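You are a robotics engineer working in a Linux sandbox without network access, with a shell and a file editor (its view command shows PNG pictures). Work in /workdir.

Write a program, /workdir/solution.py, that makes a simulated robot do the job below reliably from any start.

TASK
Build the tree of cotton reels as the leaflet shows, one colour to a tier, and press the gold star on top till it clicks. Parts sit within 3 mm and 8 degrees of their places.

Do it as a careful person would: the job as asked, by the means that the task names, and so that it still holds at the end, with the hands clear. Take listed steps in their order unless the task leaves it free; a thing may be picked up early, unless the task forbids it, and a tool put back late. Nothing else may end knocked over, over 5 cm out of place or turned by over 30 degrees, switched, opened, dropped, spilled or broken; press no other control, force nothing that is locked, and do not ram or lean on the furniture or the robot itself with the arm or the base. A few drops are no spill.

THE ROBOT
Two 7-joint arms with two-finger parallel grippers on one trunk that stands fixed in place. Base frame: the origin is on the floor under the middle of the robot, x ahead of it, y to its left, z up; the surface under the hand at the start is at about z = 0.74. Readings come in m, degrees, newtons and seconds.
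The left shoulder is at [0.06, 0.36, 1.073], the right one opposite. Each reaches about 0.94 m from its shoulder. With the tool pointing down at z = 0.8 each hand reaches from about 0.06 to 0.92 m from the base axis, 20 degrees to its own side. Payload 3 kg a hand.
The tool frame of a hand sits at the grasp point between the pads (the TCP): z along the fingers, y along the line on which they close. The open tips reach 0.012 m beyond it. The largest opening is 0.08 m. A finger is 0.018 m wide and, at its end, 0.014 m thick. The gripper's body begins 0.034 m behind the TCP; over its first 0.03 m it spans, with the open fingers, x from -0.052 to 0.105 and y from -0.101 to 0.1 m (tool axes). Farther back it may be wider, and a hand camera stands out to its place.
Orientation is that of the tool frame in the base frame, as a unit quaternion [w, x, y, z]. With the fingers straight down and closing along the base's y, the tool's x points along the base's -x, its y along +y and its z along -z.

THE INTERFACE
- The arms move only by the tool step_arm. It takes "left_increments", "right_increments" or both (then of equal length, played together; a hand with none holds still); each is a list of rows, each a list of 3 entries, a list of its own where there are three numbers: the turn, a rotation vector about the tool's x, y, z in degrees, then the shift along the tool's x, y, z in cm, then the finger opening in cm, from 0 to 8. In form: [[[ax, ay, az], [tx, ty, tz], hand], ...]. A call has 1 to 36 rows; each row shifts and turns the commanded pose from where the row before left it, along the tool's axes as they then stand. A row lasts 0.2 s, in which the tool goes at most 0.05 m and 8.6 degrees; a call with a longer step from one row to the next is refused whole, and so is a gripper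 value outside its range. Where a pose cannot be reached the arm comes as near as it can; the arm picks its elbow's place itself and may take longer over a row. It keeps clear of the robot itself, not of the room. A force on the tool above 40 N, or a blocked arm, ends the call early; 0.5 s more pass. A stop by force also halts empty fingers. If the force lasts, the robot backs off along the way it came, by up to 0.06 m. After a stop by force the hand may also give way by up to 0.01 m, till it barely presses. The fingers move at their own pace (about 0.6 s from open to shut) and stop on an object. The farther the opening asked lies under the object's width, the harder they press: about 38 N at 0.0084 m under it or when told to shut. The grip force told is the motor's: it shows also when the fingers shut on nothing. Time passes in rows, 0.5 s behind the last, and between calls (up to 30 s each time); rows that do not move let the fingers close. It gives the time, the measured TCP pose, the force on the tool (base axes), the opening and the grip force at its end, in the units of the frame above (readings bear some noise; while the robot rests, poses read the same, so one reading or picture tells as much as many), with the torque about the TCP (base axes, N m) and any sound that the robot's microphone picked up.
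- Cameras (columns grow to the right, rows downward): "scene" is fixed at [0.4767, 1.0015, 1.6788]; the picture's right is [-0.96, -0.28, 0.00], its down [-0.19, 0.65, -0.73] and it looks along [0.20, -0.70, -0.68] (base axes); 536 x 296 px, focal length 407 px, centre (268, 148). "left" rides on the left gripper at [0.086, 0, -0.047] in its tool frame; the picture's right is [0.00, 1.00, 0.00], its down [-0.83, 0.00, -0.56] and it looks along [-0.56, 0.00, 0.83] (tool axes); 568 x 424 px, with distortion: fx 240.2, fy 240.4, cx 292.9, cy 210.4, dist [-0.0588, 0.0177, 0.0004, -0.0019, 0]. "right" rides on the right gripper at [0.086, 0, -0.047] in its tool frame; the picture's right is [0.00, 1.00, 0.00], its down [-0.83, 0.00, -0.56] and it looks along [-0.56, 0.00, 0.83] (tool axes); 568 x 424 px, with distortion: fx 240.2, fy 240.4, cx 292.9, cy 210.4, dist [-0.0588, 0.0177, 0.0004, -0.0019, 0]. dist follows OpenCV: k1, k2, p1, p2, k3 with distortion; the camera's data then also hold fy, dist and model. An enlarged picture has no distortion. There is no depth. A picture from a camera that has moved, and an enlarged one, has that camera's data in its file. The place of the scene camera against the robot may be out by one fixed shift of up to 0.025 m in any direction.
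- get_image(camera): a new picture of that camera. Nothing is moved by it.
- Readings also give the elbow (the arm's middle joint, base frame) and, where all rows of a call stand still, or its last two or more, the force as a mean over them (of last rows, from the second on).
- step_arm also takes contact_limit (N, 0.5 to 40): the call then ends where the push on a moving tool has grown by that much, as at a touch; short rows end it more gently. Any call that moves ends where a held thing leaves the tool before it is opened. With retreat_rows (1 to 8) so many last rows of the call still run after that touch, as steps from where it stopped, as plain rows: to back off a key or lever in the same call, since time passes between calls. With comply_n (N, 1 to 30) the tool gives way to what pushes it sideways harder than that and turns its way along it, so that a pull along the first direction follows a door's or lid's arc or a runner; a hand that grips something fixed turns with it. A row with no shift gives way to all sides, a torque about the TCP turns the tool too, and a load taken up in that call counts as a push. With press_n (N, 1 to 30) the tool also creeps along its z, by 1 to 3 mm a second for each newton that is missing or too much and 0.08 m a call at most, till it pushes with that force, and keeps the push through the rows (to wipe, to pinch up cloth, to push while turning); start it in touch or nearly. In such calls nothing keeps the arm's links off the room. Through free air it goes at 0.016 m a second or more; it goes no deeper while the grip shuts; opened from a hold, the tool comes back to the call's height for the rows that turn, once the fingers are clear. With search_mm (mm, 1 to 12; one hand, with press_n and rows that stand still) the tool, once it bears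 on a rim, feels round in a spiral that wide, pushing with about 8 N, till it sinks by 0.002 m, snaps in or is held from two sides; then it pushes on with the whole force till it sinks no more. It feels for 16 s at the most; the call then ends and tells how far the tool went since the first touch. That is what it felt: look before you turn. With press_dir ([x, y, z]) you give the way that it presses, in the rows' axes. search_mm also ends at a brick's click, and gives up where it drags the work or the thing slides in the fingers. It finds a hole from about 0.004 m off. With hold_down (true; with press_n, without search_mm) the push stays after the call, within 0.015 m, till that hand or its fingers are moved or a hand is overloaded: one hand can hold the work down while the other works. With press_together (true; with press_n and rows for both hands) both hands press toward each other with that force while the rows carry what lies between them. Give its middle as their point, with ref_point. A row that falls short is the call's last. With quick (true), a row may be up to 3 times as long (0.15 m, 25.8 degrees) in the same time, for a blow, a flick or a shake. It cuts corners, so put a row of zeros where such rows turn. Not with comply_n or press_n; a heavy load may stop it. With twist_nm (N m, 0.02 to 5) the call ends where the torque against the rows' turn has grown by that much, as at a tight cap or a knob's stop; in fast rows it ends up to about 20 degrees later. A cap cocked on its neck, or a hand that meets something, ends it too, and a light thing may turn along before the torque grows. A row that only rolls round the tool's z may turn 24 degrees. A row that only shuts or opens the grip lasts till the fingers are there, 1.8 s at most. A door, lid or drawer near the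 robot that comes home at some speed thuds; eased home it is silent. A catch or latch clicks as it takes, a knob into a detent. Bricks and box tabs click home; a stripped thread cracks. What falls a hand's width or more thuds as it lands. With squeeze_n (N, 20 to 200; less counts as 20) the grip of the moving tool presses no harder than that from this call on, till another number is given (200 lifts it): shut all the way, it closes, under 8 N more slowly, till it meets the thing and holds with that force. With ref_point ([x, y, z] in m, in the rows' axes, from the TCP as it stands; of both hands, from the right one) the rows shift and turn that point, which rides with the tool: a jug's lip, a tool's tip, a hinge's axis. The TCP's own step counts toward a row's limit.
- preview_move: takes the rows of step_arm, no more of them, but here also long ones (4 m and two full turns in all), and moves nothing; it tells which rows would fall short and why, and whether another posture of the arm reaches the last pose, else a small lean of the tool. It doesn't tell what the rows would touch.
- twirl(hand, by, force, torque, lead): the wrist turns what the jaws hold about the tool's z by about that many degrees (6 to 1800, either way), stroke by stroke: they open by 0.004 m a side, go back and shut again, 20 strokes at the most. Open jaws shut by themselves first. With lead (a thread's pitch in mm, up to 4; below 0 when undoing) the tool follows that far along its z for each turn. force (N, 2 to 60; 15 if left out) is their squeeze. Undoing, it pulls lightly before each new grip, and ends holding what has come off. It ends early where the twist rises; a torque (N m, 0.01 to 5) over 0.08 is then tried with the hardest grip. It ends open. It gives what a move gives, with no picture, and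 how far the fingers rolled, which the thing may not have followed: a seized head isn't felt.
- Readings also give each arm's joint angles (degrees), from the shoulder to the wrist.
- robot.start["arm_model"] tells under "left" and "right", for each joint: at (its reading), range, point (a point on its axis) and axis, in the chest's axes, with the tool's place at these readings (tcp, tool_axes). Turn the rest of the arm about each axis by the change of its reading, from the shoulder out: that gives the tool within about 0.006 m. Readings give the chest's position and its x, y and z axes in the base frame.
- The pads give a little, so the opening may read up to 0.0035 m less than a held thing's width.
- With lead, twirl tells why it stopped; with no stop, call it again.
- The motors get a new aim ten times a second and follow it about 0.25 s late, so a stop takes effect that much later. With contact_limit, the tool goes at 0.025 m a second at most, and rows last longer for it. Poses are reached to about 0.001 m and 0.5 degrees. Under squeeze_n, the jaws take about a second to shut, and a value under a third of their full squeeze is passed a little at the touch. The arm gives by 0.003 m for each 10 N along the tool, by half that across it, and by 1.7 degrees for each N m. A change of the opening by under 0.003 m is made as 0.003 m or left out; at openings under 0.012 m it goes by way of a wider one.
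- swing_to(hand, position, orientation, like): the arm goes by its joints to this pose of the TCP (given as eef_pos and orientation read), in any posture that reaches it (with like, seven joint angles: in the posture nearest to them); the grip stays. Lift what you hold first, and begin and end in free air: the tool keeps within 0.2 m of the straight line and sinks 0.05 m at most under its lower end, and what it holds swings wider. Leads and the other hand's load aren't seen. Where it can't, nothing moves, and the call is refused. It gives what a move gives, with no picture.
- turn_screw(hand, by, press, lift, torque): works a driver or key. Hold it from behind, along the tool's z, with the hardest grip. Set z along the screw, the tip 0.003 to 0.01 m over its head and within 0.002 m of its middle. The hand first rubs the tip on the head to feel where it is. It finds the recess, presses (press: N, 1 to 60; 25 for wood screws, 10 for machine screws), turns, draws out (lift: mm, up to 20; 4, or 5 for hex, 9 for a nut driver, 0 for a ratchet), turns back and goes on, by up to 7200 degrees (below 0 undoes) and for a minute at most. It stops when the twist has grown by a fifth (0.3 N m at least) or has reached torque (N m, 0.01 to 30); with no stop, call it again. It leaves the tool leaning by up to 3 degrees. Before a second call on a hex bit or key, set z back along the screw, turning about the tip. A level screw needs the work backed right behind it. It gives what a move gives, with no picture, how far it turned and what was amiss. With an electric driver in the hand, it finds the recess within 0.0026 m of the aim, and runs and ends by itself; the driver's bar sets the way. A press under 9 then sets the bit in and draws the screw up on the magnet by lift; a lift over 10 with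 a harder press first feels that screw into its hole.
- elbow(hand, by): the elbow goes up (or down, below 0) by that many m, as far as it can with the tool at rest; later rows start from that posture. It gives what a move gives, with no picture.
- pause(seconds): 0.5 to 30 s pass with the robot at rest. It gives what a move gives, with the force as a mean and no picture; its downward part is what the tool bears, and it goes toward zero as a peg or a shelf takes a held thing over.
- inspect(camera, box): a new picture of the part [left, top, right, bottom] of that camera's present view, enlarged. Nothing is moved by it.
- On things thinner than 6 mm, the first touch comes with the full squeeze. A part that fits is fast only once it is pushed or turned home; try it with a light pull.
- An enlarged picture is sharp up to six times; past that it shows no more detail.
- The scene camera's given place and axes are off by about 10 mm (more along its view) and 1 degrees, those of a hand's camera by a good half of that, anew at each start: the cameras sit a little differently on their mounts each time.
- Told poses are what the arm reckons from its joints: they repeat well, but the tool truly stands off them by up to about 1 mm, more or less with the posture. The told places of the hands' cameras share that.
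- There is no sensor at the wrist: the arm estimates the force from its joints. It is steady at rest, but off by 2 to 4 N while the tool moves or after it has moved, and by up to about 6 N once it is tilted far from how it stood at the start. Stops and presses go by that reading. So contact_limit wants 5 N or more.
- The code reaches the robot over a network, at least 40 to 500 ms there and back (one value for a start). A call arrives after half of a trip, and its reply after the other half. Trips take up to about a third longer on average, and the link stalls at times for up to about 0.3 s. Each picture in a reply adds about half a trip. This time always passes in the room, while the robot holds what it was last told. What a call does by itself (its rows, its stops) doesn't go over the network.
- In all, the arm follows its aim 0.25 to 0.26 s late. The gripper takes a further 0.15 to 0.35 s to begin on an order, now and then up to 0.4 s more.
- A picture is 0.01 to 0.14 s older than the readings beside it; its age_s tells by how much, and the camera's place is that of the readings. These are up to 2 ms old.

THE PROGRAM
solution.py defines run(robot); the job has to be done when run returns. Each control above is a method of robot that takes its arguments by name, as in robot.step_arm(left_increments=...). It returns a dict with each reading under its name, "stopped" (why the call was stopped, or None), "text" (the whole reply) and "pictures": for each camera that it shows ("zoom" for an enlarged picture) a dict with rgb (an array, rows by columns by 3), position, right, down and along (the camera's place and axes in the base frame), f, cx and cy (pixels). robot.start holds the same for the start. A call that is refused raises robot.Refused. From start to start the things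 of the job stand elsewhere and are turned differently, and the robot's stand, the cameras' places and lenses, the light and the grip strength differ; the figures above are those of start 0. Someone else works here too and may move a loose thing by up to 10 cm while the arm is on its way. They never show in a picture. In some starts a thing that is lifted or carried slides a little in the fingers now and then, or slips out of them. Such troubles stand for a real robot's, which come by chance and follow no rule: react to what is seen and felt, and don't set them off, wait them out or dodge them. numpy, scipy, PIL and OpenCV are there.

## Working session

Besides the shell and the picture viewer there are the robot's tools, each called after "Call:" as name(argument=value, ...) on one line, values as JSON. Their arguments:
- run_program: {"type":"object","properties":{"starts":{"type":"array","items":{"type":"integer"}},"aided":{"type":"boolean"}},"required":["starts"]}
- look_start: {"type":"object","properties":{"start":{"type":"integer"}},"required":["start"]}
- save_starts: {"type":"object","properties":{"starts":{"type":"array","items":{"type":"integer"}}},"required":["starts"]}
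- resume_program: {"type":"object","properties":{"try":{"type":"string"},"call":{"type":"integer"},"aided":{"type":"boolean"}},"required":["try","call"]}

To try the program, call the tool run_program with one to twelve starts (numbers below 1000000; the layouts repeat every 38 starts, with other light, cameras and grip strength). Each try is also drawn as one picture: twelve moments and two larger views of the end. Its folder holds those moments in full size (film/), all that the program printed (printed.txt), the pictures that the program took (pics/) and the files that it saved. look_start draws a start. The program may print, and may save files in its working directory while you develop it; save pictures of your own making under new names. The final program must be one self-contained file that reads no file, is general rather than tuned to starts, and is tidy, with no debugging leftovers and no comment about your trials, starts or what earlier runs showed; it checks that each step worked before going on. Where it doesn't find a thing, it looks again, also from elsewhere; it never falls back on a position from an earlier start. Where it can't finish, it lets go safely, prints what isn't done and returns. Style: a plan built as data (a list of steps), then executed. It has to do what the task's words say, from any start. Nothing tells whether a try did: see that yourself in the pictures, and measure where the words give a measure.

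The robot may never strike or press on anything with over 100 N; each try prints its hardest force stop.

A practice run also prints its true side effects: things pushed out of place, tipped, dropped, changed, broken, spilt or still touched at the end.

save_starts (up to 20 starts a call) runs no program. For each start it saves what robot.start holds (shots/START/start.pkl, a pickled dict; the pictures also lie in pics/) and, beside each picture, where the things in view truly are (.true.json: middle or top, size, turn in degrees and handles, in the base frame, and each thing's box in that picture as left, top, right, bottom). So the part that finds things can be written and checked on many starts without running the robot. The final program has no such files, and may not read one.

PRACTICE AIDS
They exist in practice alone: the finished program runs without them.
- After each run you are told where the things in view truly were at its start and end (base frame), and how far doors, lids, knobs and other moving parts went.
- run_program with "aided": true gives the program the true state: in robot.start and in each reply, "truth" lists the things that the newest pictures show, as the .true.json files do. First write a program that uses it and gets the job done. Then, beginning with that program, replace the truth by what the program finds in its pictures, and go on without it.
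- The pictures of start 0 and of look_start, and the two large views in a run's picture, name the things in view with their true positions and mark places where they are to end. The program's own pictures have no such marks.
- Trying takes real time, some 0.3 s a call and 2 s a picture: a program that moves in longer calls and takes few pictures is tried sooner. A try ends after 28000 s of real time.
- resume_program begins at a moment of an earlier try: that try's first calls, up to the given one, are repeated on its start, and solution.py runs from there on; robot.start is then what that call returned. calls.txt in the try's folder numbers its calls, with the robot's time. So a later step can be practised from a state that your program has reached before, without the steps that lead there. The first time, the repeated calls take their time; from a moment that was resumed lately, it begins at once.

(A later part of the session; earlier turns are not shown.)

```bash
cd /workdir && cat src/60_planning.py src/70_scene.py
```

```text
# ---------------------------------------------------------------------------------------------
# Choosing grasps
# ---------------------------------------------------------------------------------------------

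MAP_LOW, MAP_SIZE, MAP_CELL = np.array([0.1, -0.9]), np.array([550, 900]), 0.002
MARGINS = (0.002, 0.004, 0.008, 0.012)
ROOM_COSTS = (np.inf, 4.0, 1.5, 0.4, 0.0)   # by the number of margins that are kept
CLUTTER_HEIGHT = 0.045
TILTS = (0, 8, 15, 22, -10, -20, -28, -35, -42, -48)
GRIP_GAP, RELEASE_GAP = 0.018, 0.010


def map_cells(points):
    cells = np.clip(np.round((points[..., :2] - MAP_LOW) / MAP_CELL).astype(int), 0, MAP_SIZE - 1)
    return cells[..., 0], cells[..., 1]


def map_points(z):
    return np.insert(np.moveaxis(np.indices(MAP_SIZE), 0, -1) * MAP_CELL + MAP_LOW, 2, z, axis=-1)


def grown(image, by):
    width = 2 * round(by / MAP_CELL) + 1
    return cv2.dilate(image, cv2.getStructuringElement(cv2.MORPH_ELLIPSE, (width, width)))


class Ground:
    """How high the table is built up at each place, by the known parts and by whatever else is there."""

    def __init__(self, table, parts, bare):
        self.table = table
        heights = np.full(MAP_SIZE, table, np.float32)
        solids = [part.pose.apply(solid.corners) for part in parts for solid in part.shape.solids]
        for points in sorted(solids, key=lambda points: points[:, 2].max()):
            hull = cv2.convexHull(np.round(16 * (points[:, 1::-1] - MAP_LOW[::-1]) / MAP_CELL).astype(np.int32))
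            cv2.fillConvexPoly(heights, hull, points[:, 2].max(), shift=4)
        self.covered = heights > table + 0.001
        self.clutter = ~bare & (grown(self.covered.astype(np.uint8), 0.008) == 0)
        self.layers = [grown(heights, margin) + margin / 2 for margin in MARGINS]

    def cost(self, points):
        """What speaks against bringing these points down from above: infinite if they would touch a part."""
        cells = map_cells(points)
        kept = sum(bool(np.all(points[:, 2] > layer[cells])) for layer in self.layers)
        in_clutter = np.sum(self.clutter[cells] & (points[:, 2] < self.table + CLUTTER_HEIGHT))
        return ROOM_COSTS[kept] + min(3.0, in_clutter / 20)

    def lift(self, points):
        """How far these points have to rise to pass over everything."""
        tops = np.maximum(self.layers[-1][map_cells(points)], self.table + SMALL_TIER.height)
        return float(np.max(tops + 0.012 - points[:, 2]))

    def free_radius(self):
        """How far each cell is from anything but bare table."""
        return ndimage.distance_transform_edt(~(self.covered | self.clutter)) * MAP_CELL


def stance_cost(hand, stance, opening, ground):
    if not hand.reaches(stance):
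        return np.inf
    stretch, roll = hand.wrist(stance)
    awkward = max(0.0, stretch - 0.69) * 50 + max(0.0, roll - 60, -185 - roll) / 25
    return (abs(stance.tilt) / 25 + abs(roll) / 150 + awkward
            + ground.cost(stance.pose.apply(hand_points(round(opening, 3)))))


def hand_yaws(hand, point, first=0.0, spacing=15.0):
    """The yaws, a spacing apart from the first, through which the wrist can roll at that point."""
    ends = hand.heading(point) + hand.side * np.array(ROLL_RANGE)
    return first + spacing * np.arange(np.ceil((ends.min() - first) / spacing), (ends.max() - first) / spacing)


def grasps(hand, part, ground, own_ground):
    """The (cost, stance) pairs in which the hand could take the part."""
    shape, opening = part.shape, part.shape.grip_width + GRIP_GAP
    if part.pose.lean > 45:
        yaws = hand_yaws(hand, part.middle, bearing(part.pose.R[:, 2]), 180.0)
    else:
        yaws = hand_yaws(hand, part.middle, *((part.pose.yaw, 180.0) if shape is STAR else ()))
    for rank, height in enumerate(shape.grip_heights):
        point = part.pose.apply(height * UP)
        for stance in (Stance(point, yaw, tilt) for yaw in yaws for tilt in TILTS):
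            cost = 0.7 * rank + stance_cost(hand, stance, opening, ground)
            if cost < np.inf and own_ground.cost(stance.pose.apply(hand_points(round(opening, 3)))) < np.inf:
                yield cost, stance


def stance_for(grip, goal, yaw):
    """The stance with that yaw which stands a part, held at the pose grip in the tool frame, on goal."""
    axis = DOWN @ grip.R[:, 2]
    tilt = round(float(np.degrees(np.arctan2(axis[0], axis[2]))), 2)
    return Stance(goal.p - hand_axes(yaw, tilt) @ grip.p, yaw, tilt)


def placings(hand, shape, grip, goal, ground, any_turn):
    """The (cost, stance) pairs in which the hand could put a part, held at the pose grip, on goal."""
    if any_turn:
        yaws = hand_yaws(hand, goal.p)
    else:
        yaws = hand_yaws(hand, goal.p, goal.yaw - (stance_for(grip, goal, 0.0).pose @ grip).yaw, shape.period)
    stances = (stance_for(grip, goal, yaw) for yaw in yaws)
    costs = ((stance_cost(hand, stance, shape.grip_width + RELEASE_GAP, ground), stance) for stance in stances)
    return [pair for pair in costs if pair[0] < np.inf]


def best_placing(options, yaw, any_turn):
    """The best of the placings for a hand that comes with that yaw. A part is turned as little as may be."""
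    per_degree = 1 / 200 if any_turn else 1 / 8
    return min(((cost + per_degree * abs(stance.yaw - yaw), stance) for cost, stance in options),
               key=lambda pair: pair[0], default=(np.inf, None))


Carry = namedtuple("Carry", "cost hand part grasp goal")
NO_CARRY = Carry(np.inf, None, None, None, None)


def best_carry(hand, part, options, goal, ground, any_turn):
    """The best of the grasp options for bringing the part to goal."""
    best, known = NO_CARRY, {}
    for cost, grasp in sorted(options, key=lambda pair: pair[0]):
        if cost >= best.cost:
            break
        grip = grasp.pose.inverse() @ part.pose
        key = tuple(np.round(np.r_[1000 * grip.p, 100 * grip.R[:, 2], 0 if any_turn else grasp.yaw]))
        if key not in known:
            known[key] = placings(hand, part.shape, grip, goal, ground, any_turn)
        cost += best_placing(known[key], grasp.yaw, any_turn)[0]
        if cost < best.cost:
            best = Carry(cost, hand, part, grasp, goal)
    return best


# ---------------------------------------------------------------------------------------------
# Keeping track of the table
# ---------------------------------------------------------------------------------------------

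SWEEP = (0.28, 0.08, -0.08, -0.28)   # sideways places at which the table is looked over
SWEEP_AHEAD, SWEEP_DISTANCE = 0.74, 0.30
HELD_FAST = np.array([0.0003, 0.0003, 0.0003, 0.3, 0.3, 0.5])
HELD_LOOSELY = np.array([0.004, 0.0007, 0.004, 1.0, 8.0, 3.0])


class Scene:
    """What is known of the table and the parts, and how the hands get about over them and look."""

    def __init__(self, robot):
        self.hands = [Hand(robot, name) for name in ("left", "right")]
        self.active = self.hands[1]
        self.table = 0.74
        self.bare = np.ones(MAP_SIZE, bool)
        self.tree = []    # the base and all that has been seated, from the bottom up
        self.loose = []

    def ground(self, without=None):
        return Ground(self.table, self.others(without), self.bare)

    def others(self, part=None):
        return [other for other in self.tree + self.loose if other is not part]

    def disc(self, shape):
        return next(part for part in self.tree if part.shape is shape)

    def due(self, shape):
        """How many parts of that shape should be lying about."""
        placed = self.tree + [hand.held for hand in self.hands if hand.held]
        return KIT[shape] - sum(part.shape is shape for part in placed)

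    def nearer_hand(self, point):
        holders = [hand for hand in self.hands if hand.held]
        return min(holders or self.hands, key=lambda hand: apart(hand.shoulder, point) - 0.1 * (hand is self.active))

    # Getting about

    def above(self, hand, stance):
        """The stance, raised until the hand and its load are clear of everything."""
        return stance.shifted(max(0.0, self.ground().lift(stance.pose.apply(hand.outline()))) * UP)

    def travel(self, hand, goal):
        """Rises as far as needed, crosses over and comes down to the goal. The other hand makes way."""
        if hand is not self.active:
            self.travel(self.active, self.active.rest)
            self.active = hand
        ground, outline = self.ground(), hand.outline()
        way = [hand.aim, hand.aim, *hand.aim.steps_to(goal), goal]
        height = max(stance.p[2] + ground.lift(stance.pose.apply(outline)) for stance in map(hand.drawn_in, way))
        hand.move(*(hand.drawn_in(stance.at_least(height)) for stance in way), goal)

    def view_of(self, hand, centre, radius, distance=0.24, swing=0.0, tilt=-20.0):
        self.travel(hand, hand.drawn_in(self.above(hand, hand.viewpoint(centre, distance, swing, tilt))))
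        return hand.look(centre + circle(radius))

    def sweep(self, swing=0.0):
        """Views that together cover the table in front of the robot, each with its hand and middle."""
        for y in SWEEP:
            hand, centre = self.hands[y < 0], np.array([SWEEP_AHEAD, y, self.table])
            yield self.view_of(hand, centre, 0.3, SWEEP_DISTANCE, swing - hand.heading(centre)), hand, centre

    # The base, and the cameras' true places

    def find_base(self):
        for swing in (0.0, 40.0):
            for view, hand, centre in self.sweep(swing):
                found = find_parts(view, [BASE], centre, 0.3, hand.in_the_way(), ROUGHLY)
                if found:
                    pose = found[0].pose
                    self.tree = [Part(BASE, upright(*pose.p[:2], self.table, wrap(pose.yaw, BASE.period)))]
                    return
        raise Trouble("the base is nowhere to be seen")

    def calibrate(self, hand):
        """Learns the camera's true place and colour cast, and the table's height, from views of the base."""
        for _ in range(3):
            base, sightings = self.tree[0], []
            for swing, tilt in ((0, -20), (45, -5), (0, 15), (-45, -5)):
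                view = self.view_of(hand, base.pose.apply(BASE.deck * UP), 0.12, 0.25, swing, tilt)
                for found in find_parts(view, [BASE], base.pose.p, 0.03, hand.in_the_way(), ROUGHLY)[:1]:
                    pose = found.pose @ upright(0, 0, 0, BASE.period * round((base.pose.yaw - found.pose.yaw) / BASE.period))
                    sightings.append((view, fit(view, Part(BASE, pose), hand.in_the_way(), ROUGHLY)))
            if len(sightings) >= 3 and all(each.score > GOOD_FIT for _, each in sightings):
                mount, pose, miss = solve_mount(sightings, base.pose, 0.02 if hand is self.hands[0] else 0.0005)
                if miss < 0.0007:
                    view, seen = sightings[0]
                    wood = sample(view.tint, view.project(seen.pose.apply(circle(0.05, BASE.deck, 90)))[None])
                    hand.mount, hand.cast = mount, np.median(wood[0], axis=0) - WOOD_TINT
                    base.pose, self.table = pose, pose.p[2]
                    return
            self.find_base()
        raise Trouble(f"the {hand.name} camera's views of the base do not agree")

    # The tree

    def follow_disc(self, view, hand, disc):
        """Fits a disc of the tree in the view and moves the tree along. Tells whether it fitted."""
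        seen = fit_on_ground(view, disc, self.others(disc) + hand.in_the_way())
        if seen.score > GOOD_FIT:
            self.move_disc(disc, seen.pose)
        return seen.score > GOOD_FIT

    def move_disc(self, disc, pose):
        """The whole tree shifts with a disc, but only what rides on it turns with it."""
        before, after = disc.pose, upright(*pose.p[:2], disc.pose.p[2], pose.yaw)
        for number, part in enumerate(self.tree):
            rides = number >= self.tree.index(disc)
            part.pose = after @ before.inverse() @ part.pose if rides else part.pose.shifted(after.p - before.p)

    def locate_tree(self):
        """Looks down on the tree for the place and turn of each disc."""
        discs = [part for part in self.tree if part.shape.pegs]
        top = discs[-1]
        for swing, distance in ((0, 0.24), (0, 0.30), (45, 0.30), (-45, 0.36)):
            hand = self.nearer_hand(top.pose.p)
            view = self.view_of(hand, top.pose.p, 0.12 if distance < 0.3 else 0.25, distance, swing)
            if not self.follow_disc(view, hand, top):
                for _, found in likely_parts(view, [top.shape], top.pose.p, 0.15)[:1]:
                    yaw = top.pose.yaw + wrap(found.pose.yaw - top.pose.yaw, top.shape.period)
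                    self.move_disc(discs[0], upright(*found.pose.p, discs[0].pose.yaw + yaw - top.pose.yaw))
                continue
            if all([self.follow_disc(view, hand, disc) for disc in discs]):
                return
        raise Trouble("the tree cannot be made out")

    # Loose parts

    def take_stock(self, view, hand, centre, radius):
        """Notes the loose parts and the bare table that the view shows round centre."""
        shapes = [shape for shape in KIT if self.due(shape)]
        hiding = self.tree + hand.in_the_way()
        found = find_parts(view, shapes, centre, radius, hiding)
        unseen = [part for part in self.loose if all(apart(part.middle, other.middle) > 0.024 for other in found)]
        unseen.sort(key=lambda part: -apart(part.middle, centre))
        self.loose = [part for shape in shapes for part in [each for each in found + unseen if each.shape is shape][:self.due(shape)]]

        points = map_points(self.table)
        drawn = draw(view, hiding + self.loose, np.zeros(2, int), view.size)
        open_view = cv2.erode((drawn.owner < 0).astype(np.float32), np.ones((7, 7)))
        pixels = view.project(points)
        shown = sample(open_view, pixels) > 0.9
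        tint = sample(cv2.GaussianBlur(view.tint, (0, 0), 1.5), pixels)
        ring = np.abs(np.linalg.norm(points - self.tree[0].pose.p, axis=-1) - BASE.radius - 0.03) < 0.015
        if hand.table_tint is None and np.sum(shown & ring) > 300:
            hand.table_tint = np.median(tint[shown & ring], axis=0)
        if hand.table_tint is not None:
            self.bare[shown] = np.linalg.norm(tint[shown] - hand.table_tint, axis=-1) < 0.13

    def survey(self, swing=0.0):
        for view, hand, centre in self.sweep(swing):
            self.take_stock(view, hand, centre, 0.3)

    def look_round(self, point, radius=0.14):
        centre = np.array([*point[:2], self.table])
        hand = self.nearer_hand(centre)
        self.take_stock(self.view_of(hand, centre, radius + 0.03), hand, centre, radius)

    # What a hand holds

    def check_grip(self, hand):
        """Looks whether the held part has slid in the fingers, and notes how it now sits."""
        fingers, part = hand.in_the_way()
        view = hand.look(np.vstack([part.corners, part.pose.apply(circle(part.shape.radius + 0.005, -0.008))]))
        others, pivot = self.others() + [fingers], upright(*hand.pose.p, hand.aim.yaw)
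        best = fit(view, part, others, HELD_FAST, 0.001, pivot)
        best = best._replace(score=best.score + 0.06)
        for drop, pitch in ((0, 0), (0.005, 0), (0.01, 0), *((drop, pitch) for pitch in (-12, 12, -25, 25) for drop in (0, 0.006))):
            pose = pivot.nudged([0, 0, -drop, 0, pitch, 0]) @ pivot.inverse() @ part.pose
            best = max(best, fit(view, replace(part, pose=pose), others, HELD_LOOSELY, 0.004, pivot), key=lambda each: each.score)
            if best.score > 0.7:
                break
        if best.score > GOOD_FIT:
            hand.held.pose = hand.pose.inverse() @ best.pose

    def sight(self, hand, place, disc):
        """A stance close above the place from which the camera sees the disc's beads past the hand's load."""
        beads = disc.pose.apply(np.array(disc.shape.beads))
        best = None
        for ahead, aside in ((0, 0), (0.04, 0), (0, 0.05), (0, -0.05), (0.08, 0), (0, 0.1), (0, -0.1), (0.12, 0), (0.05, 0.13), (0.05, -0.13)):
            stance = self.above(hand, place.shifted(turn("z", place.yaw) @ [ahead, aside, 0]))
            camera, parts = hand.camera(stance.pose), [disc, *self.tree, *hand.in_the_way(stance.pose)]
            pixels = np.round(camera.project(beads[camera.shows(beads, 15)])).astype(int)
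            count = sum(np.all(draw(camera, parts, pixel - 2, pixel + 3).owner == 0)
                        and draw(camera, parts, pixel, pixel + 1).colour[0, 0] == RED for pixel in pixels)
            if hand.reaches(stance) and (best is None or count > best[0]):
                best = count, stance
                if count >= min(3, len(beads) - 1):
                    break
        return best[1]
```

```bash
cd /workdir && cat src/80_job.py devtail.py dev.py mk.sh
```

```text
# ---------------------------------------------------------------------------------------------
# The job
# ---------------------------------------------------------------------------------------------

ATTEMPTS = 12
TOUCH, BUMP = 7.0, 10.0
FIRM_IN_FINGERS, FIRM = 18.0, 36.0


def socket_pose(disc, socket, base):
    """Where a part ends that goes on that peg of the disc, or on its post."""
    at = (disc.shape.deck + POST_HEIGHT) * UP if socket == POST else disc.shape.pegs[socket]
    return upright(*disc.pose.apply(at), base.pose.yaw)


class Builder:
    def __init__(self, robot):
        self.scene = Scene(robot)
        self.clicked = False

    # The steps of the plan

    def get_bearings(self):
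        scene = self.scene
        scene.find_base()
        for hand in scene.hands:
            scene.calibrate(hand)
        scene.bare[:] = False
        scene.survey()

    def fit_part(self, shape, disc_shape, socket):
        """Takes a loose part of that shape and seats it, by way of a free spot if it has to."""
        disc = self.scene.disc(disc_shape)
        for _ in range(ATTEMPTS):
            try:
                goal = socket_pose(disc, socket, self.scene.tree[0])
                carry = self.choose_carry(shape, goal)
                self.pick(carry)
                if carry.goal is not goal:
                    self.set_down(carry.hand, carry.goal)
                    continue
                self.seat(carry.hand, disc, socket)
                self.leave_seated(carry.hand, disc, socket)
                return
            except Trouble as trouble:
                print(f"Trying again: {trouble}")
                self.free_hand()
        raise Trouble(f"no {shape.name} could be seated")

    def true_up(self, shape):
        """Turns a tier by the tip of its post until it lines up with the base."""
        scene, tier = self.scene, self.scene.disc(shape)
        for _ in range(5):
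            scene.locate_tree()
            error = wrap(scene.tree[0].pose.yaw - tier.pose.yaw, shape.period)
            if abs(error) < 1.2:
                return
            tip, opening = tier.pose.apply((shape.height + 0.004) * UP), 2 * POST_RADIUS + RELEASE_GAP
            hand = min(scene.hands, key=lambda hand: apart(hand.shoulder, tip))
            grasp = Stance(tip, hand.heading(tip), 0.0)
            self.close_in(hand, grasp, opening)
            hand.set_opening(0.0)
            hand.move(replace(hand.aim, yaw=hand.aim.yaw + error))
            scene.move_disc(tier, tier.pose @ upright(0, 0, 0, error))
            self.let_go(hand)
        raise Trouble(f"the {shape.name} does not line up with the base")

    def press_star(self):
        """Unless it has clicked already, pushes the star home with the fingertips on its two level arms."""
        scene, star = self.scene, self.scene.tree[-1]
        for _ in range(3):
            if self.clicked:
                return
            arms = star.pose.apply((STAR.grip_heights[0] + 0.012) * UP)
            hand = min(scene.hands, key=lambda hand: apart(hand.shoulder, arms))
            hand.opening = 0.024
            over = scene.above(hand, Stance(arms, wrap(star.pose.yaw, 180), 0.0))
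            scene.travel(hand, over)
            hand.trim(over, 0.0005)
            hand.lower(hand.pose.p[2] - arms[2] + 0.02, FIRM, shift=0.002)
            self.listen(hand)
            hand.move(over)
        if not self.clicked:
            raise Trouble("the star does not click")

    def stand_clear(self):
        self.scene.travel(self.scene.active, self.scene.active.rest)

    # Choosing

    def choose_carry(self, shape, goal):
        """The easiest way to get a part of that shape to the goal, or nearer to it, after a fresh look."""
        scene = self.scene
        for swing in (0.0, 40.0, -40.0):
            if not any(part.shape is shape for part in scene.loose):
                scene.survey(swing)
        parts = [part for part in scene.loose if part.shape is shape]
        if not parts:
            raise Trouble(f"no {shape.name} is to be seen")
        first = min(parts, key=lambda part: apart(part.middle, goal.p) + self.crowding(part))
        scene.look_round(first.middle)
        parts = sorted((part for part in scene.loose if part.shape is shape), key=lambda part: apart(part.middle, first.middle))
        if not parts or apart(parts[0].middle, first.middle) > 0.14:
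            raise Trouble(f"the {shape.name} has gone from its place")
        best = self.carry_to(parts[0], goal)
        if best.cost > 3.5:
            relayed = self.relay(parts[0], goal)
            best = relayed if relayed.cost < best.cost else best
        if best is NO_CARRY:
            raise Trouble(f"neither hand can get at the {shape.name}")
        return best

    def crowding(self, part):
        return sum(max(0.0, 0.045 + other.shape.radius - apart(part.middle, other.middle)) * 5 for other in self.scene.others(part))

    def carry_to(self, part, goal, ground=None):
        scene = self.scene
        ground, own = ground or scene.ground(without=part), Ground(scene.table, [part], np.ones(MAP_SIZE, bool))
        any_turn = not part.shape.period
        return min((best_carry(hand, part, grasps(hand, part, ground, own), goal, ground, any_turn) for hand in scene.hands),
                   key=lambda carry: carry.cost)

    def free_spots(self, shape, near, ground):
        """Places on the bare table with room for a part of that shape, the roomy ones near that point first."""
        room, points = ground.free_radius()[::5, ::5] - shape.radius, map_points(self.scene.table)[::5, ::5]
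        rank = np.linalg.norm((points - near)[..., :2], axis=-1) - 3 * np.minimum(room, 0.04)
        spots = []
        for point in points[room > 0.012][np.argsort(rank[room > 0.012])]:
            if all(apart(point, spot) > 0.04 for spot in spots):
                spots.append(point)
                yield upright(*point, self.scene.tree[0].pose.yaw)

    def relay(self, part, goal):
        """A carry to a free spot, from which the part can be taken on to the goal."""
        scene = self.scene
        ground, best = scene.ground(without=part), NO_CARRY
        between = (goal.p + part.middle + np.mean([hand.shoulder for hand in scene.hands], axis=0) * 0.5) / 2.5
        for spot in islice(self.free_spots(part.shape, between, ground), 10):
            onward = self.carry_to(Part(part.shape, spot), goal, ground)
            if onward.cost + 1.0 < best.cost and apart(spot.p, part.middle) > 0.03:
                first = self.carry_to(part, spot, ground)
                cost = max(first.cost, onward.cost + 1.0)
                best = first._replace(cost=cost) if cost < best.cost else best
            if best.cost < 3.0:
                break
        return best

    # Handling

    def close_in(self, hand, grasp, opening):
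        """Brings the open fingers down to the grasp."""
        hand.opening = opening
        over = self.scene.above(hand, grasp)
        self.scene.travel(hand, over)
        hand.trim(over, 0.0007)
        if hand.lower(over.p[2] - grasp.p[2], BUMP) and hand.pose.p[2] > grasp.p[2] + 0.003:
            raise Trouble("something is in the way of the fingers")

    def pick(self, carry):
        scene, hand, part = self.scene, carry.hand, carry.part
        hand.opening = part.shape.grip_width + GRIP_GAP
        scene.travel(hand, scene.above(hand, carry.grasp))
        seen = self.look_at(hand, part)
        if seen.score < GOOD_FIT:
            raise Trouble(f"the {part.shape.name} is no longer where it was")
        turned = wrap(seen.pose.yaw - part.pose.yaw) if part.shape is STAR else 0.0
        grasp = Stance(carry.grasp.p + (seen.pose.p - part.pose.p) * [1, 1, 0], carry.grasp.yaw + turned, carry.grasp.tilt)
        part.pose = seen.pose
        self.close_in(hand, grasp, hand.opening)
        hand.set_opening(0.0)
        if abs(hand.width - part.shape.grip_width + 0.001) > 0.003:
            raise Trouble(f"the fingers have not closed on the {part.shape.name}")
        seen = self.look_at(hand, part)
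        scene.loose.remove(part)
        hand.held = Part(part.shape, hand.pose.inverse() @ (seen.pose if seen.score > 0.3 else part.pose))

    def look_at(self, hand, part):
        view = hand.look(np.vstack([part.corners, part.pose.apply(circle(part.shape.radius + 0.006))]))
        return fit_on_ground(view, part, self.scene.others(part) + hand.in_the_way())

    def placing(self, hand, goal):
        """The best stance in which the hand can put what it holds on the goal."""
        any_turn = not hand.held.shape.period
        options = placings(hand, hand.held.shape, hand.held.pose, goal, self.scene.ground(), any_turn)
        stance = best_placing(options, hand.aim.yaw, any_turn)[1]
        if stance is None:
            raise Trouble(f"the {hand.held.shape.name} cannot be put there as it sits in the fingers")
        return stance

    def take_aim(self, hand, disc, socket):
        """Looks at the held part and at the disc from close by. Gives the stance that seats the part."""
        scene = self.scene
        for _ in range(4):
            place = self.placing(hand, socket_pose(disc, socket, scene.tree[0]))
            scene.travel(hand, scene.sight(hand, place, disc))
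            scene.check_grip(hand)
            if not scene.follow_disc(hand.look(disc.corners), hand, disc):
                scene.locate_tree()
                continue
            place = self.placing(hand, socket_pose(disc, socket, scene.tree[0]))
            if abs(place.yaw - hand.aim.yaw) < 10 and abs(place.tilt - hand.aim.tilt) < 3:
                return place
        raise Trouble("the part cannot be lined up with its place")

    def seat(self, hand, disc, socket):
        """Lowers the held part over its peg or post, feeling for the hole if it has to."""
        entry = SPIGOT_HEIGHT if socket == POST else PEG_HEIGHT
        for attempt in range(4):
            place = self.take_aim(hand, disc, socket)
            over = self.scene.above(hand, place)
            self.scene.travel(hand, over)
            hand.heard = ""
            if not hand.lower(over.p[2] - place.p[2] - entry - 0.004, BUMP):
                hand.trim(place, 0.00035)
                hand.lower(entry + 0.01, TOUCH, shift=0.003)
                if attempt and entry - 0.003 < hand.pose.p[2] - place.p[2] < entry + 0.003:
                    hand.feel_for_hole()
                if hand.held.shape is STAR and hand.pose.p[2] - place.p[2] < entry - 0.003:
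                    self.listen(hand)
                    if not self.clicked:
                        hand.lower(hand.pose.p[2] - place.p[2] + 0.008, FIRM_IN_FINGERS, shift=0.002)
                    self.listen(hand)
                    return
                if hand.pose.p[2] - place.p[2] < 0.003:
                    return
            hand.move(hand.aim.at_least(over.p[2]))
        raise Trouble(f"the {hand.held.shape.name} does not go down over its place")

    def listen(self, hand):
        self.clicked |= "snap" in hand.heard or "click" in hand.heard

    def let_go(self, hand):
        """Opens the fingers and lifts them clear."""
        hand.ease()
        hand.set_opening(min(0.08, hand.width + RELEASE_GAP))
        hand.held = None
        hand.move(hand.drawn_in(self.scene.above(hand, hand.aim)))

    def leave_seated(self, hand, disc, socket):
        """Lets go of the seated part and looks whether it has stayed in its place."""
        goal = socket_pose(disc, socket, self.scene.tree[0])
        part = Part(hand.held.shape, upright(*goal.p, hand.in_the_way()[1].pose.yaw), on=disc)
        self.scene.tree.append(part)
        self.let_go(hand)
        seen = self.look_at(hand, part)
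        if part.shape is not STAR and (seen.score < GOOD_FIT or np.linalg.norm(seen.pose.p - goal.p) > 0.004):
            self.scene.tree.remove(part)
            raise Trouble(f"the {part.shape.name} has not stayed in its place")
        part.pose = upright(*goal.p, seen.pose.yaw)

    def set_down(self, hand, spot):
        """Stands the held part on a free spot of the table."""
        scene = self.scene
        scene.travel(hand, scene.above(hand, self.placing(hand, spot)))
        scene.check_grip(hand)
        place = self.placing(hand, spot)
        scene.travel(hand, scene.above(hand, place))
        if not hand.lower(hand.aim.p[2] - place.p[2] - 0.006, BUMP):
            hand.lower(0.014, TOUCH, shift=0.003)
        if hand.pose.p[2] > place.p[2] + 0.005:
            raise Trouble("the spot is not free")
        scene.loose.append(Part(hand.held.shape, spot))
        self.let_go(hand)

    def free_hand(self):
        """After a mishap, leaves the working hand empty and clear of everything."""
        scene, hand = self.scene, self.scene.active
        if hand.held and hand.width > hand.held.shape.grip_width / 3:
            hand.move(hand.drawn_in(scene.above(hand, hand.aim)))
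            for spot in islice(self.free_spots(hand.held.shape, hand.pose.p, scene.ground()), 30):
                try:
                    return self.set_down(hand, spot)
                except Trouble:
                    if hand.width < hand.held.shape.grip_width / 3:
                        break
        hand.held = None
        self.let_go(hand)


Step = namedtuple("Step", "text action details")


def make_plan():
    plan = [Step("find the base and the parts", Builder.get_bearings, ())]
    for disc, reel, cover in LEAFLET:
        far_first = sorted(range(len(disc.pegs)), key=lambda peg: -disc.pegs[peg][0])
        plan += [Step(f"put {reel.name} {number} of {len(far_first)} on the {disc.name}", Builder.fit_part, (reel, disc, peg))
                 for number, peg in enumerate(far_first, 1)]
        if disc is not BASE:
            plan.append(Step(f"see that the {disc.name} is still lined up", Builder.true_up, (disc,)))
        plan.append(Step(f"put the {cover.name} on the post of the {disc.name}", Builder.fit_part, (cover, disc, POST)))
        if cover is not STAR:
            plan.append(Step(f"line the {cover.name} up with the base", Builder.true_up, (cover,)))
    return plan + [Step("press the star till it clicks", Builder.press_star, ()),
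                   Step("take the hands clear", Builder.stand_clear, ())]


def run(robot):
    builder, plan = Builder(robot), make_plan()
    for number, step in enumerate(plan):
        try:
            step.action(builder, *step.details)
        except (Trouble, robot.Refused) as trouble:
            print(f"Stopped: {trouble}")
            print("Not done: " + "; ".join(later.text for later in plan[number:]))
            with suppress(Trouble, robot.Refused):
                builder.free_hand()
                builder.stand_clear()
            return
        print(f"Done: {step.text}")


# ======================= development logging (not part of the final program) =======================
import time as _time, pickle as _pickle, traceback as _tb
np.set_printoptions(precision=4, suppress=True, linewidth=200)
_n = [0]; _log = []; _B = [None]
class _Rec:
    def __init__(s, r): s.r = r; s.start = r.start; s.Refused = r.Refused
    def __getattr__(s, name):
        def call(**kw):
            out = getattr(s.r, name)(**kw); _n[0] += 1
            pics = {k: dict(v, rgb=cv2.imencode('.png', v['rgb'])[1]) for k, v in (out.get('pictures') or {}).items()}
            _log.append((name, kw, dict(out, pictures=pics)))
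            if name == 'step_arm':
                h = 'left' if 'left_increments' in kw else 'right'
                extra = [l[:150] for l in out['text'].split('\n') if not l.startswith(('left_', 'right_', 'clock', 'chest', 'left joints', 'right joints'))]
                print('   #%d t%.1f %s rows %d %s -> %s F%s w%.4f q%s %s' % (_n[0], out['clock'], h[0], len(kw[h + '_increments']), {k: v for k, v in kw.items() if 'incr' not in k and k != 'press_dir'} or '', out[h + '_eef_pos'], out[h + '_force'], out[h + '_gripper_width'], [round(q) for q in out[h + '_joint angles']], extra or ''))
            elif name != 'pause':
                print('   #%d t%.1f %s %s' % (_n[0], out.get('clock', 0), name, {k: v for k, v in kw.items() if 'incr' not in k}))
            return out
        return call
def _f(x):
    if isinstance(x, Part): return '<%s %s>' % (x.shape.name, _f(x.pose))
    if isinstance(x, Pose): return '%s y%.1f l%.1f' % (x.p, x.yaw, x.lean)
    if isinstance(x, Stance): return 'St(%s y%.1f t%.1f)' % (x.p, x.yaw, x.tilt)
    if isinstance(x, Fit): return 'Fit(%s s%.2f)' % (_f(x.pose), x.score)
    if isinstance(x, Carry): return 'Carry(%.2f %s %s %s -> %s)' % (x.cost, _f(x.hand), _f(x.part), _f(x.grasp), _f(x.goal))
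    if isinstance(x, (Hand, Shape)): return x.name
    if isinstance(x, (View, Scene, Builder, Ground)): return ''
    if isinstance(x, (list, tuple)): return '[' + ', '.join(_f(y) for y in x) + ']'
    if isinstance(x, float): return '%.4g' % x
    return str(x)
def _trace(owner, name, args=True, after=None):
    fn = owner[name] if isinstance(owner, dict) else getattr(owner, name)
    def w(*a, **k):
        t = _time.process_time(); out = fn(*a, **k)
        print(' %s(%s) = %s %s [%.1fs]' % (name, ' '.join(_f(x) for x in a).strip() if args else '', _f(out), after(*a) if after else '', _time.process_time() - t))
        return out
    if isinstance(owner, dict): owner[name] = w
    else: setattr(owner, name, w)
_fit0 = fit; _last = []
def fit(*a, **k):
    out = _fit0(*a, **k); _last.append(out); return out
def _fits(*a):
    s = ' '.join(_f(x) for x in _last[-13:]); _last.clear(); return s
def _grip(sc, h):
    best = max(_last, key=lambda f: f.score); s = 'scores %s held %s' % ([round(f.score, 2) for f in _last], _f(h.held)); _last.clear(); return s
def _clear(owner, name):
    fn = getattr(owner, name)
    def w(*a, **k): _last.clear(); return fn(*a, **k)
    setattr(owner, name, w)
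_trace(globals(), 'solve_mount', False); _trace(globals(), 'find_parts', False)
_trace(Scene, 'calibrate', after=lambda s, h: (h.mount, h.cast))
_trace(Scene, 'follow_disc', after=_fits); _clear(Scene, 'follow_disc')
_trace(Scene, 'check_grip', after=_grip); _clear(Scene, 'check_grip')
_trace(Scene, 'sight', False)
for _name in ('choose_carry', 'look_at', 'take_aim', 'relay'): _trace(Builder, _name)
_trace(Builder, 'pick', False, after=lambda b, c: _f(c.hand.held))
_trace(Scene, 'survey', after=lambda s, *a: (_f(s.loose), cv2.imwrite('bare%d.png' % _n[0], (s.bare * 128 + s.ground().covered * 127).astype(np.uint8))))
_run0 = run
def run(robot):
    try: _run0(_Rec(robot))
    except Exception: print(_tb.format_exc())
    finally:
        _pickle.dump((robot.start, _log), open('log.pkl', 'wb')); print('calls', _n[0], 'cpu', _time.process_time())
import glob,pickle,types,sys
def source(upto='99'):
    return ''.join(open(f).read() for f in sorted(glob.glob('/workdir/src/*.py')) if f.split('/')[-1][:2]<=upto)
def module(upto='99'):
    m=types.ModuleType('sol');sys.modules['sol']=m
    open('/tmp/sol_dev.py','w').write(source(upto))
    exec(compile(source(upto),'/tmp/sol_dev.py','exec'),m.__dict__);return m
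def pk(run,n): return pickle.load(open(glob.glob(f'/workdir/runs/{run:03d}_*')[0]+f'/{n}.pkl','rb'))
import numpy as np,cv2
PAL=np.array([[200,200,200],[200,140,60],[0,160,0],[220,0,0],[255,255,0]],np.float32)
def classes(v): return np.clip(np.tensordot(v.shares,PAL,(0,0)),0,255).astype(np.uint8)[...,::-1].copy()
def bright(v): return (255*(np.clip(v.smooth[...,::-1],0,255)/255.)**0.6).astype(np.uint8).copy()
def overlay(S,v,parts,im=None,col=(255,255,0)):
    im=bright(v) if im is None else im
    d=S.draw(v,parts,np.array([0,0]),v.size);k=d.colour+10*d.owner
    e=np.zeros(k.shape,bool);e[1:]|=k[1:]!=k[:-1];e[:,1:]|=k[:,1:]!=k[:,:-1]
    im[e]=(im[e]*0.4+np.array(col)*0.6);return im

def undist(p):
    if 'dist' not in p: return p
    K=np.array([[p['f'],0,p['cx']-.5],[0,p['fy'],p['cy']-.5],[0,0,1]]);K2=K.copy();K2[1,1]=p['f']
    m=cv2.initUndistortRectifyMap(K,np.array(p['dist']),None,K2,p['rgb'].shape[1::-1],cv2.CV_32FC1)
    return dict(p,rgb=cv2.remap(p['rgb'],*m,cv2.INTER_CUBIC))
def sub(p,a,b):
    p=glob.glob(f'/workdir/src/{p}*')[0] if p[:2].isdigit() else p
    s=open(p).read();assert s.count(a)==1,(p,a,s.count(a));open(p,'w').write(s.replace(a,b))
def log(run):
    st,L=pickle.load(open(glob.glob(f'/workdir/runs/{run:03d}_*')[0]+'/log.pkl','rb'));return st,[None]+L
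def pic(L,n):
    p=next(iter(L[n][2]['pictures'].values()));return dict(p,rgb=cv2.imdecode(p['rgb'],1))
#!/bin/bash
cd /workdir; cat src/*.py > solution.py; [ "$1" = final ] || cat devtail.py >> solution.py
python3 -c "import solution" && wc -l solution.py
```

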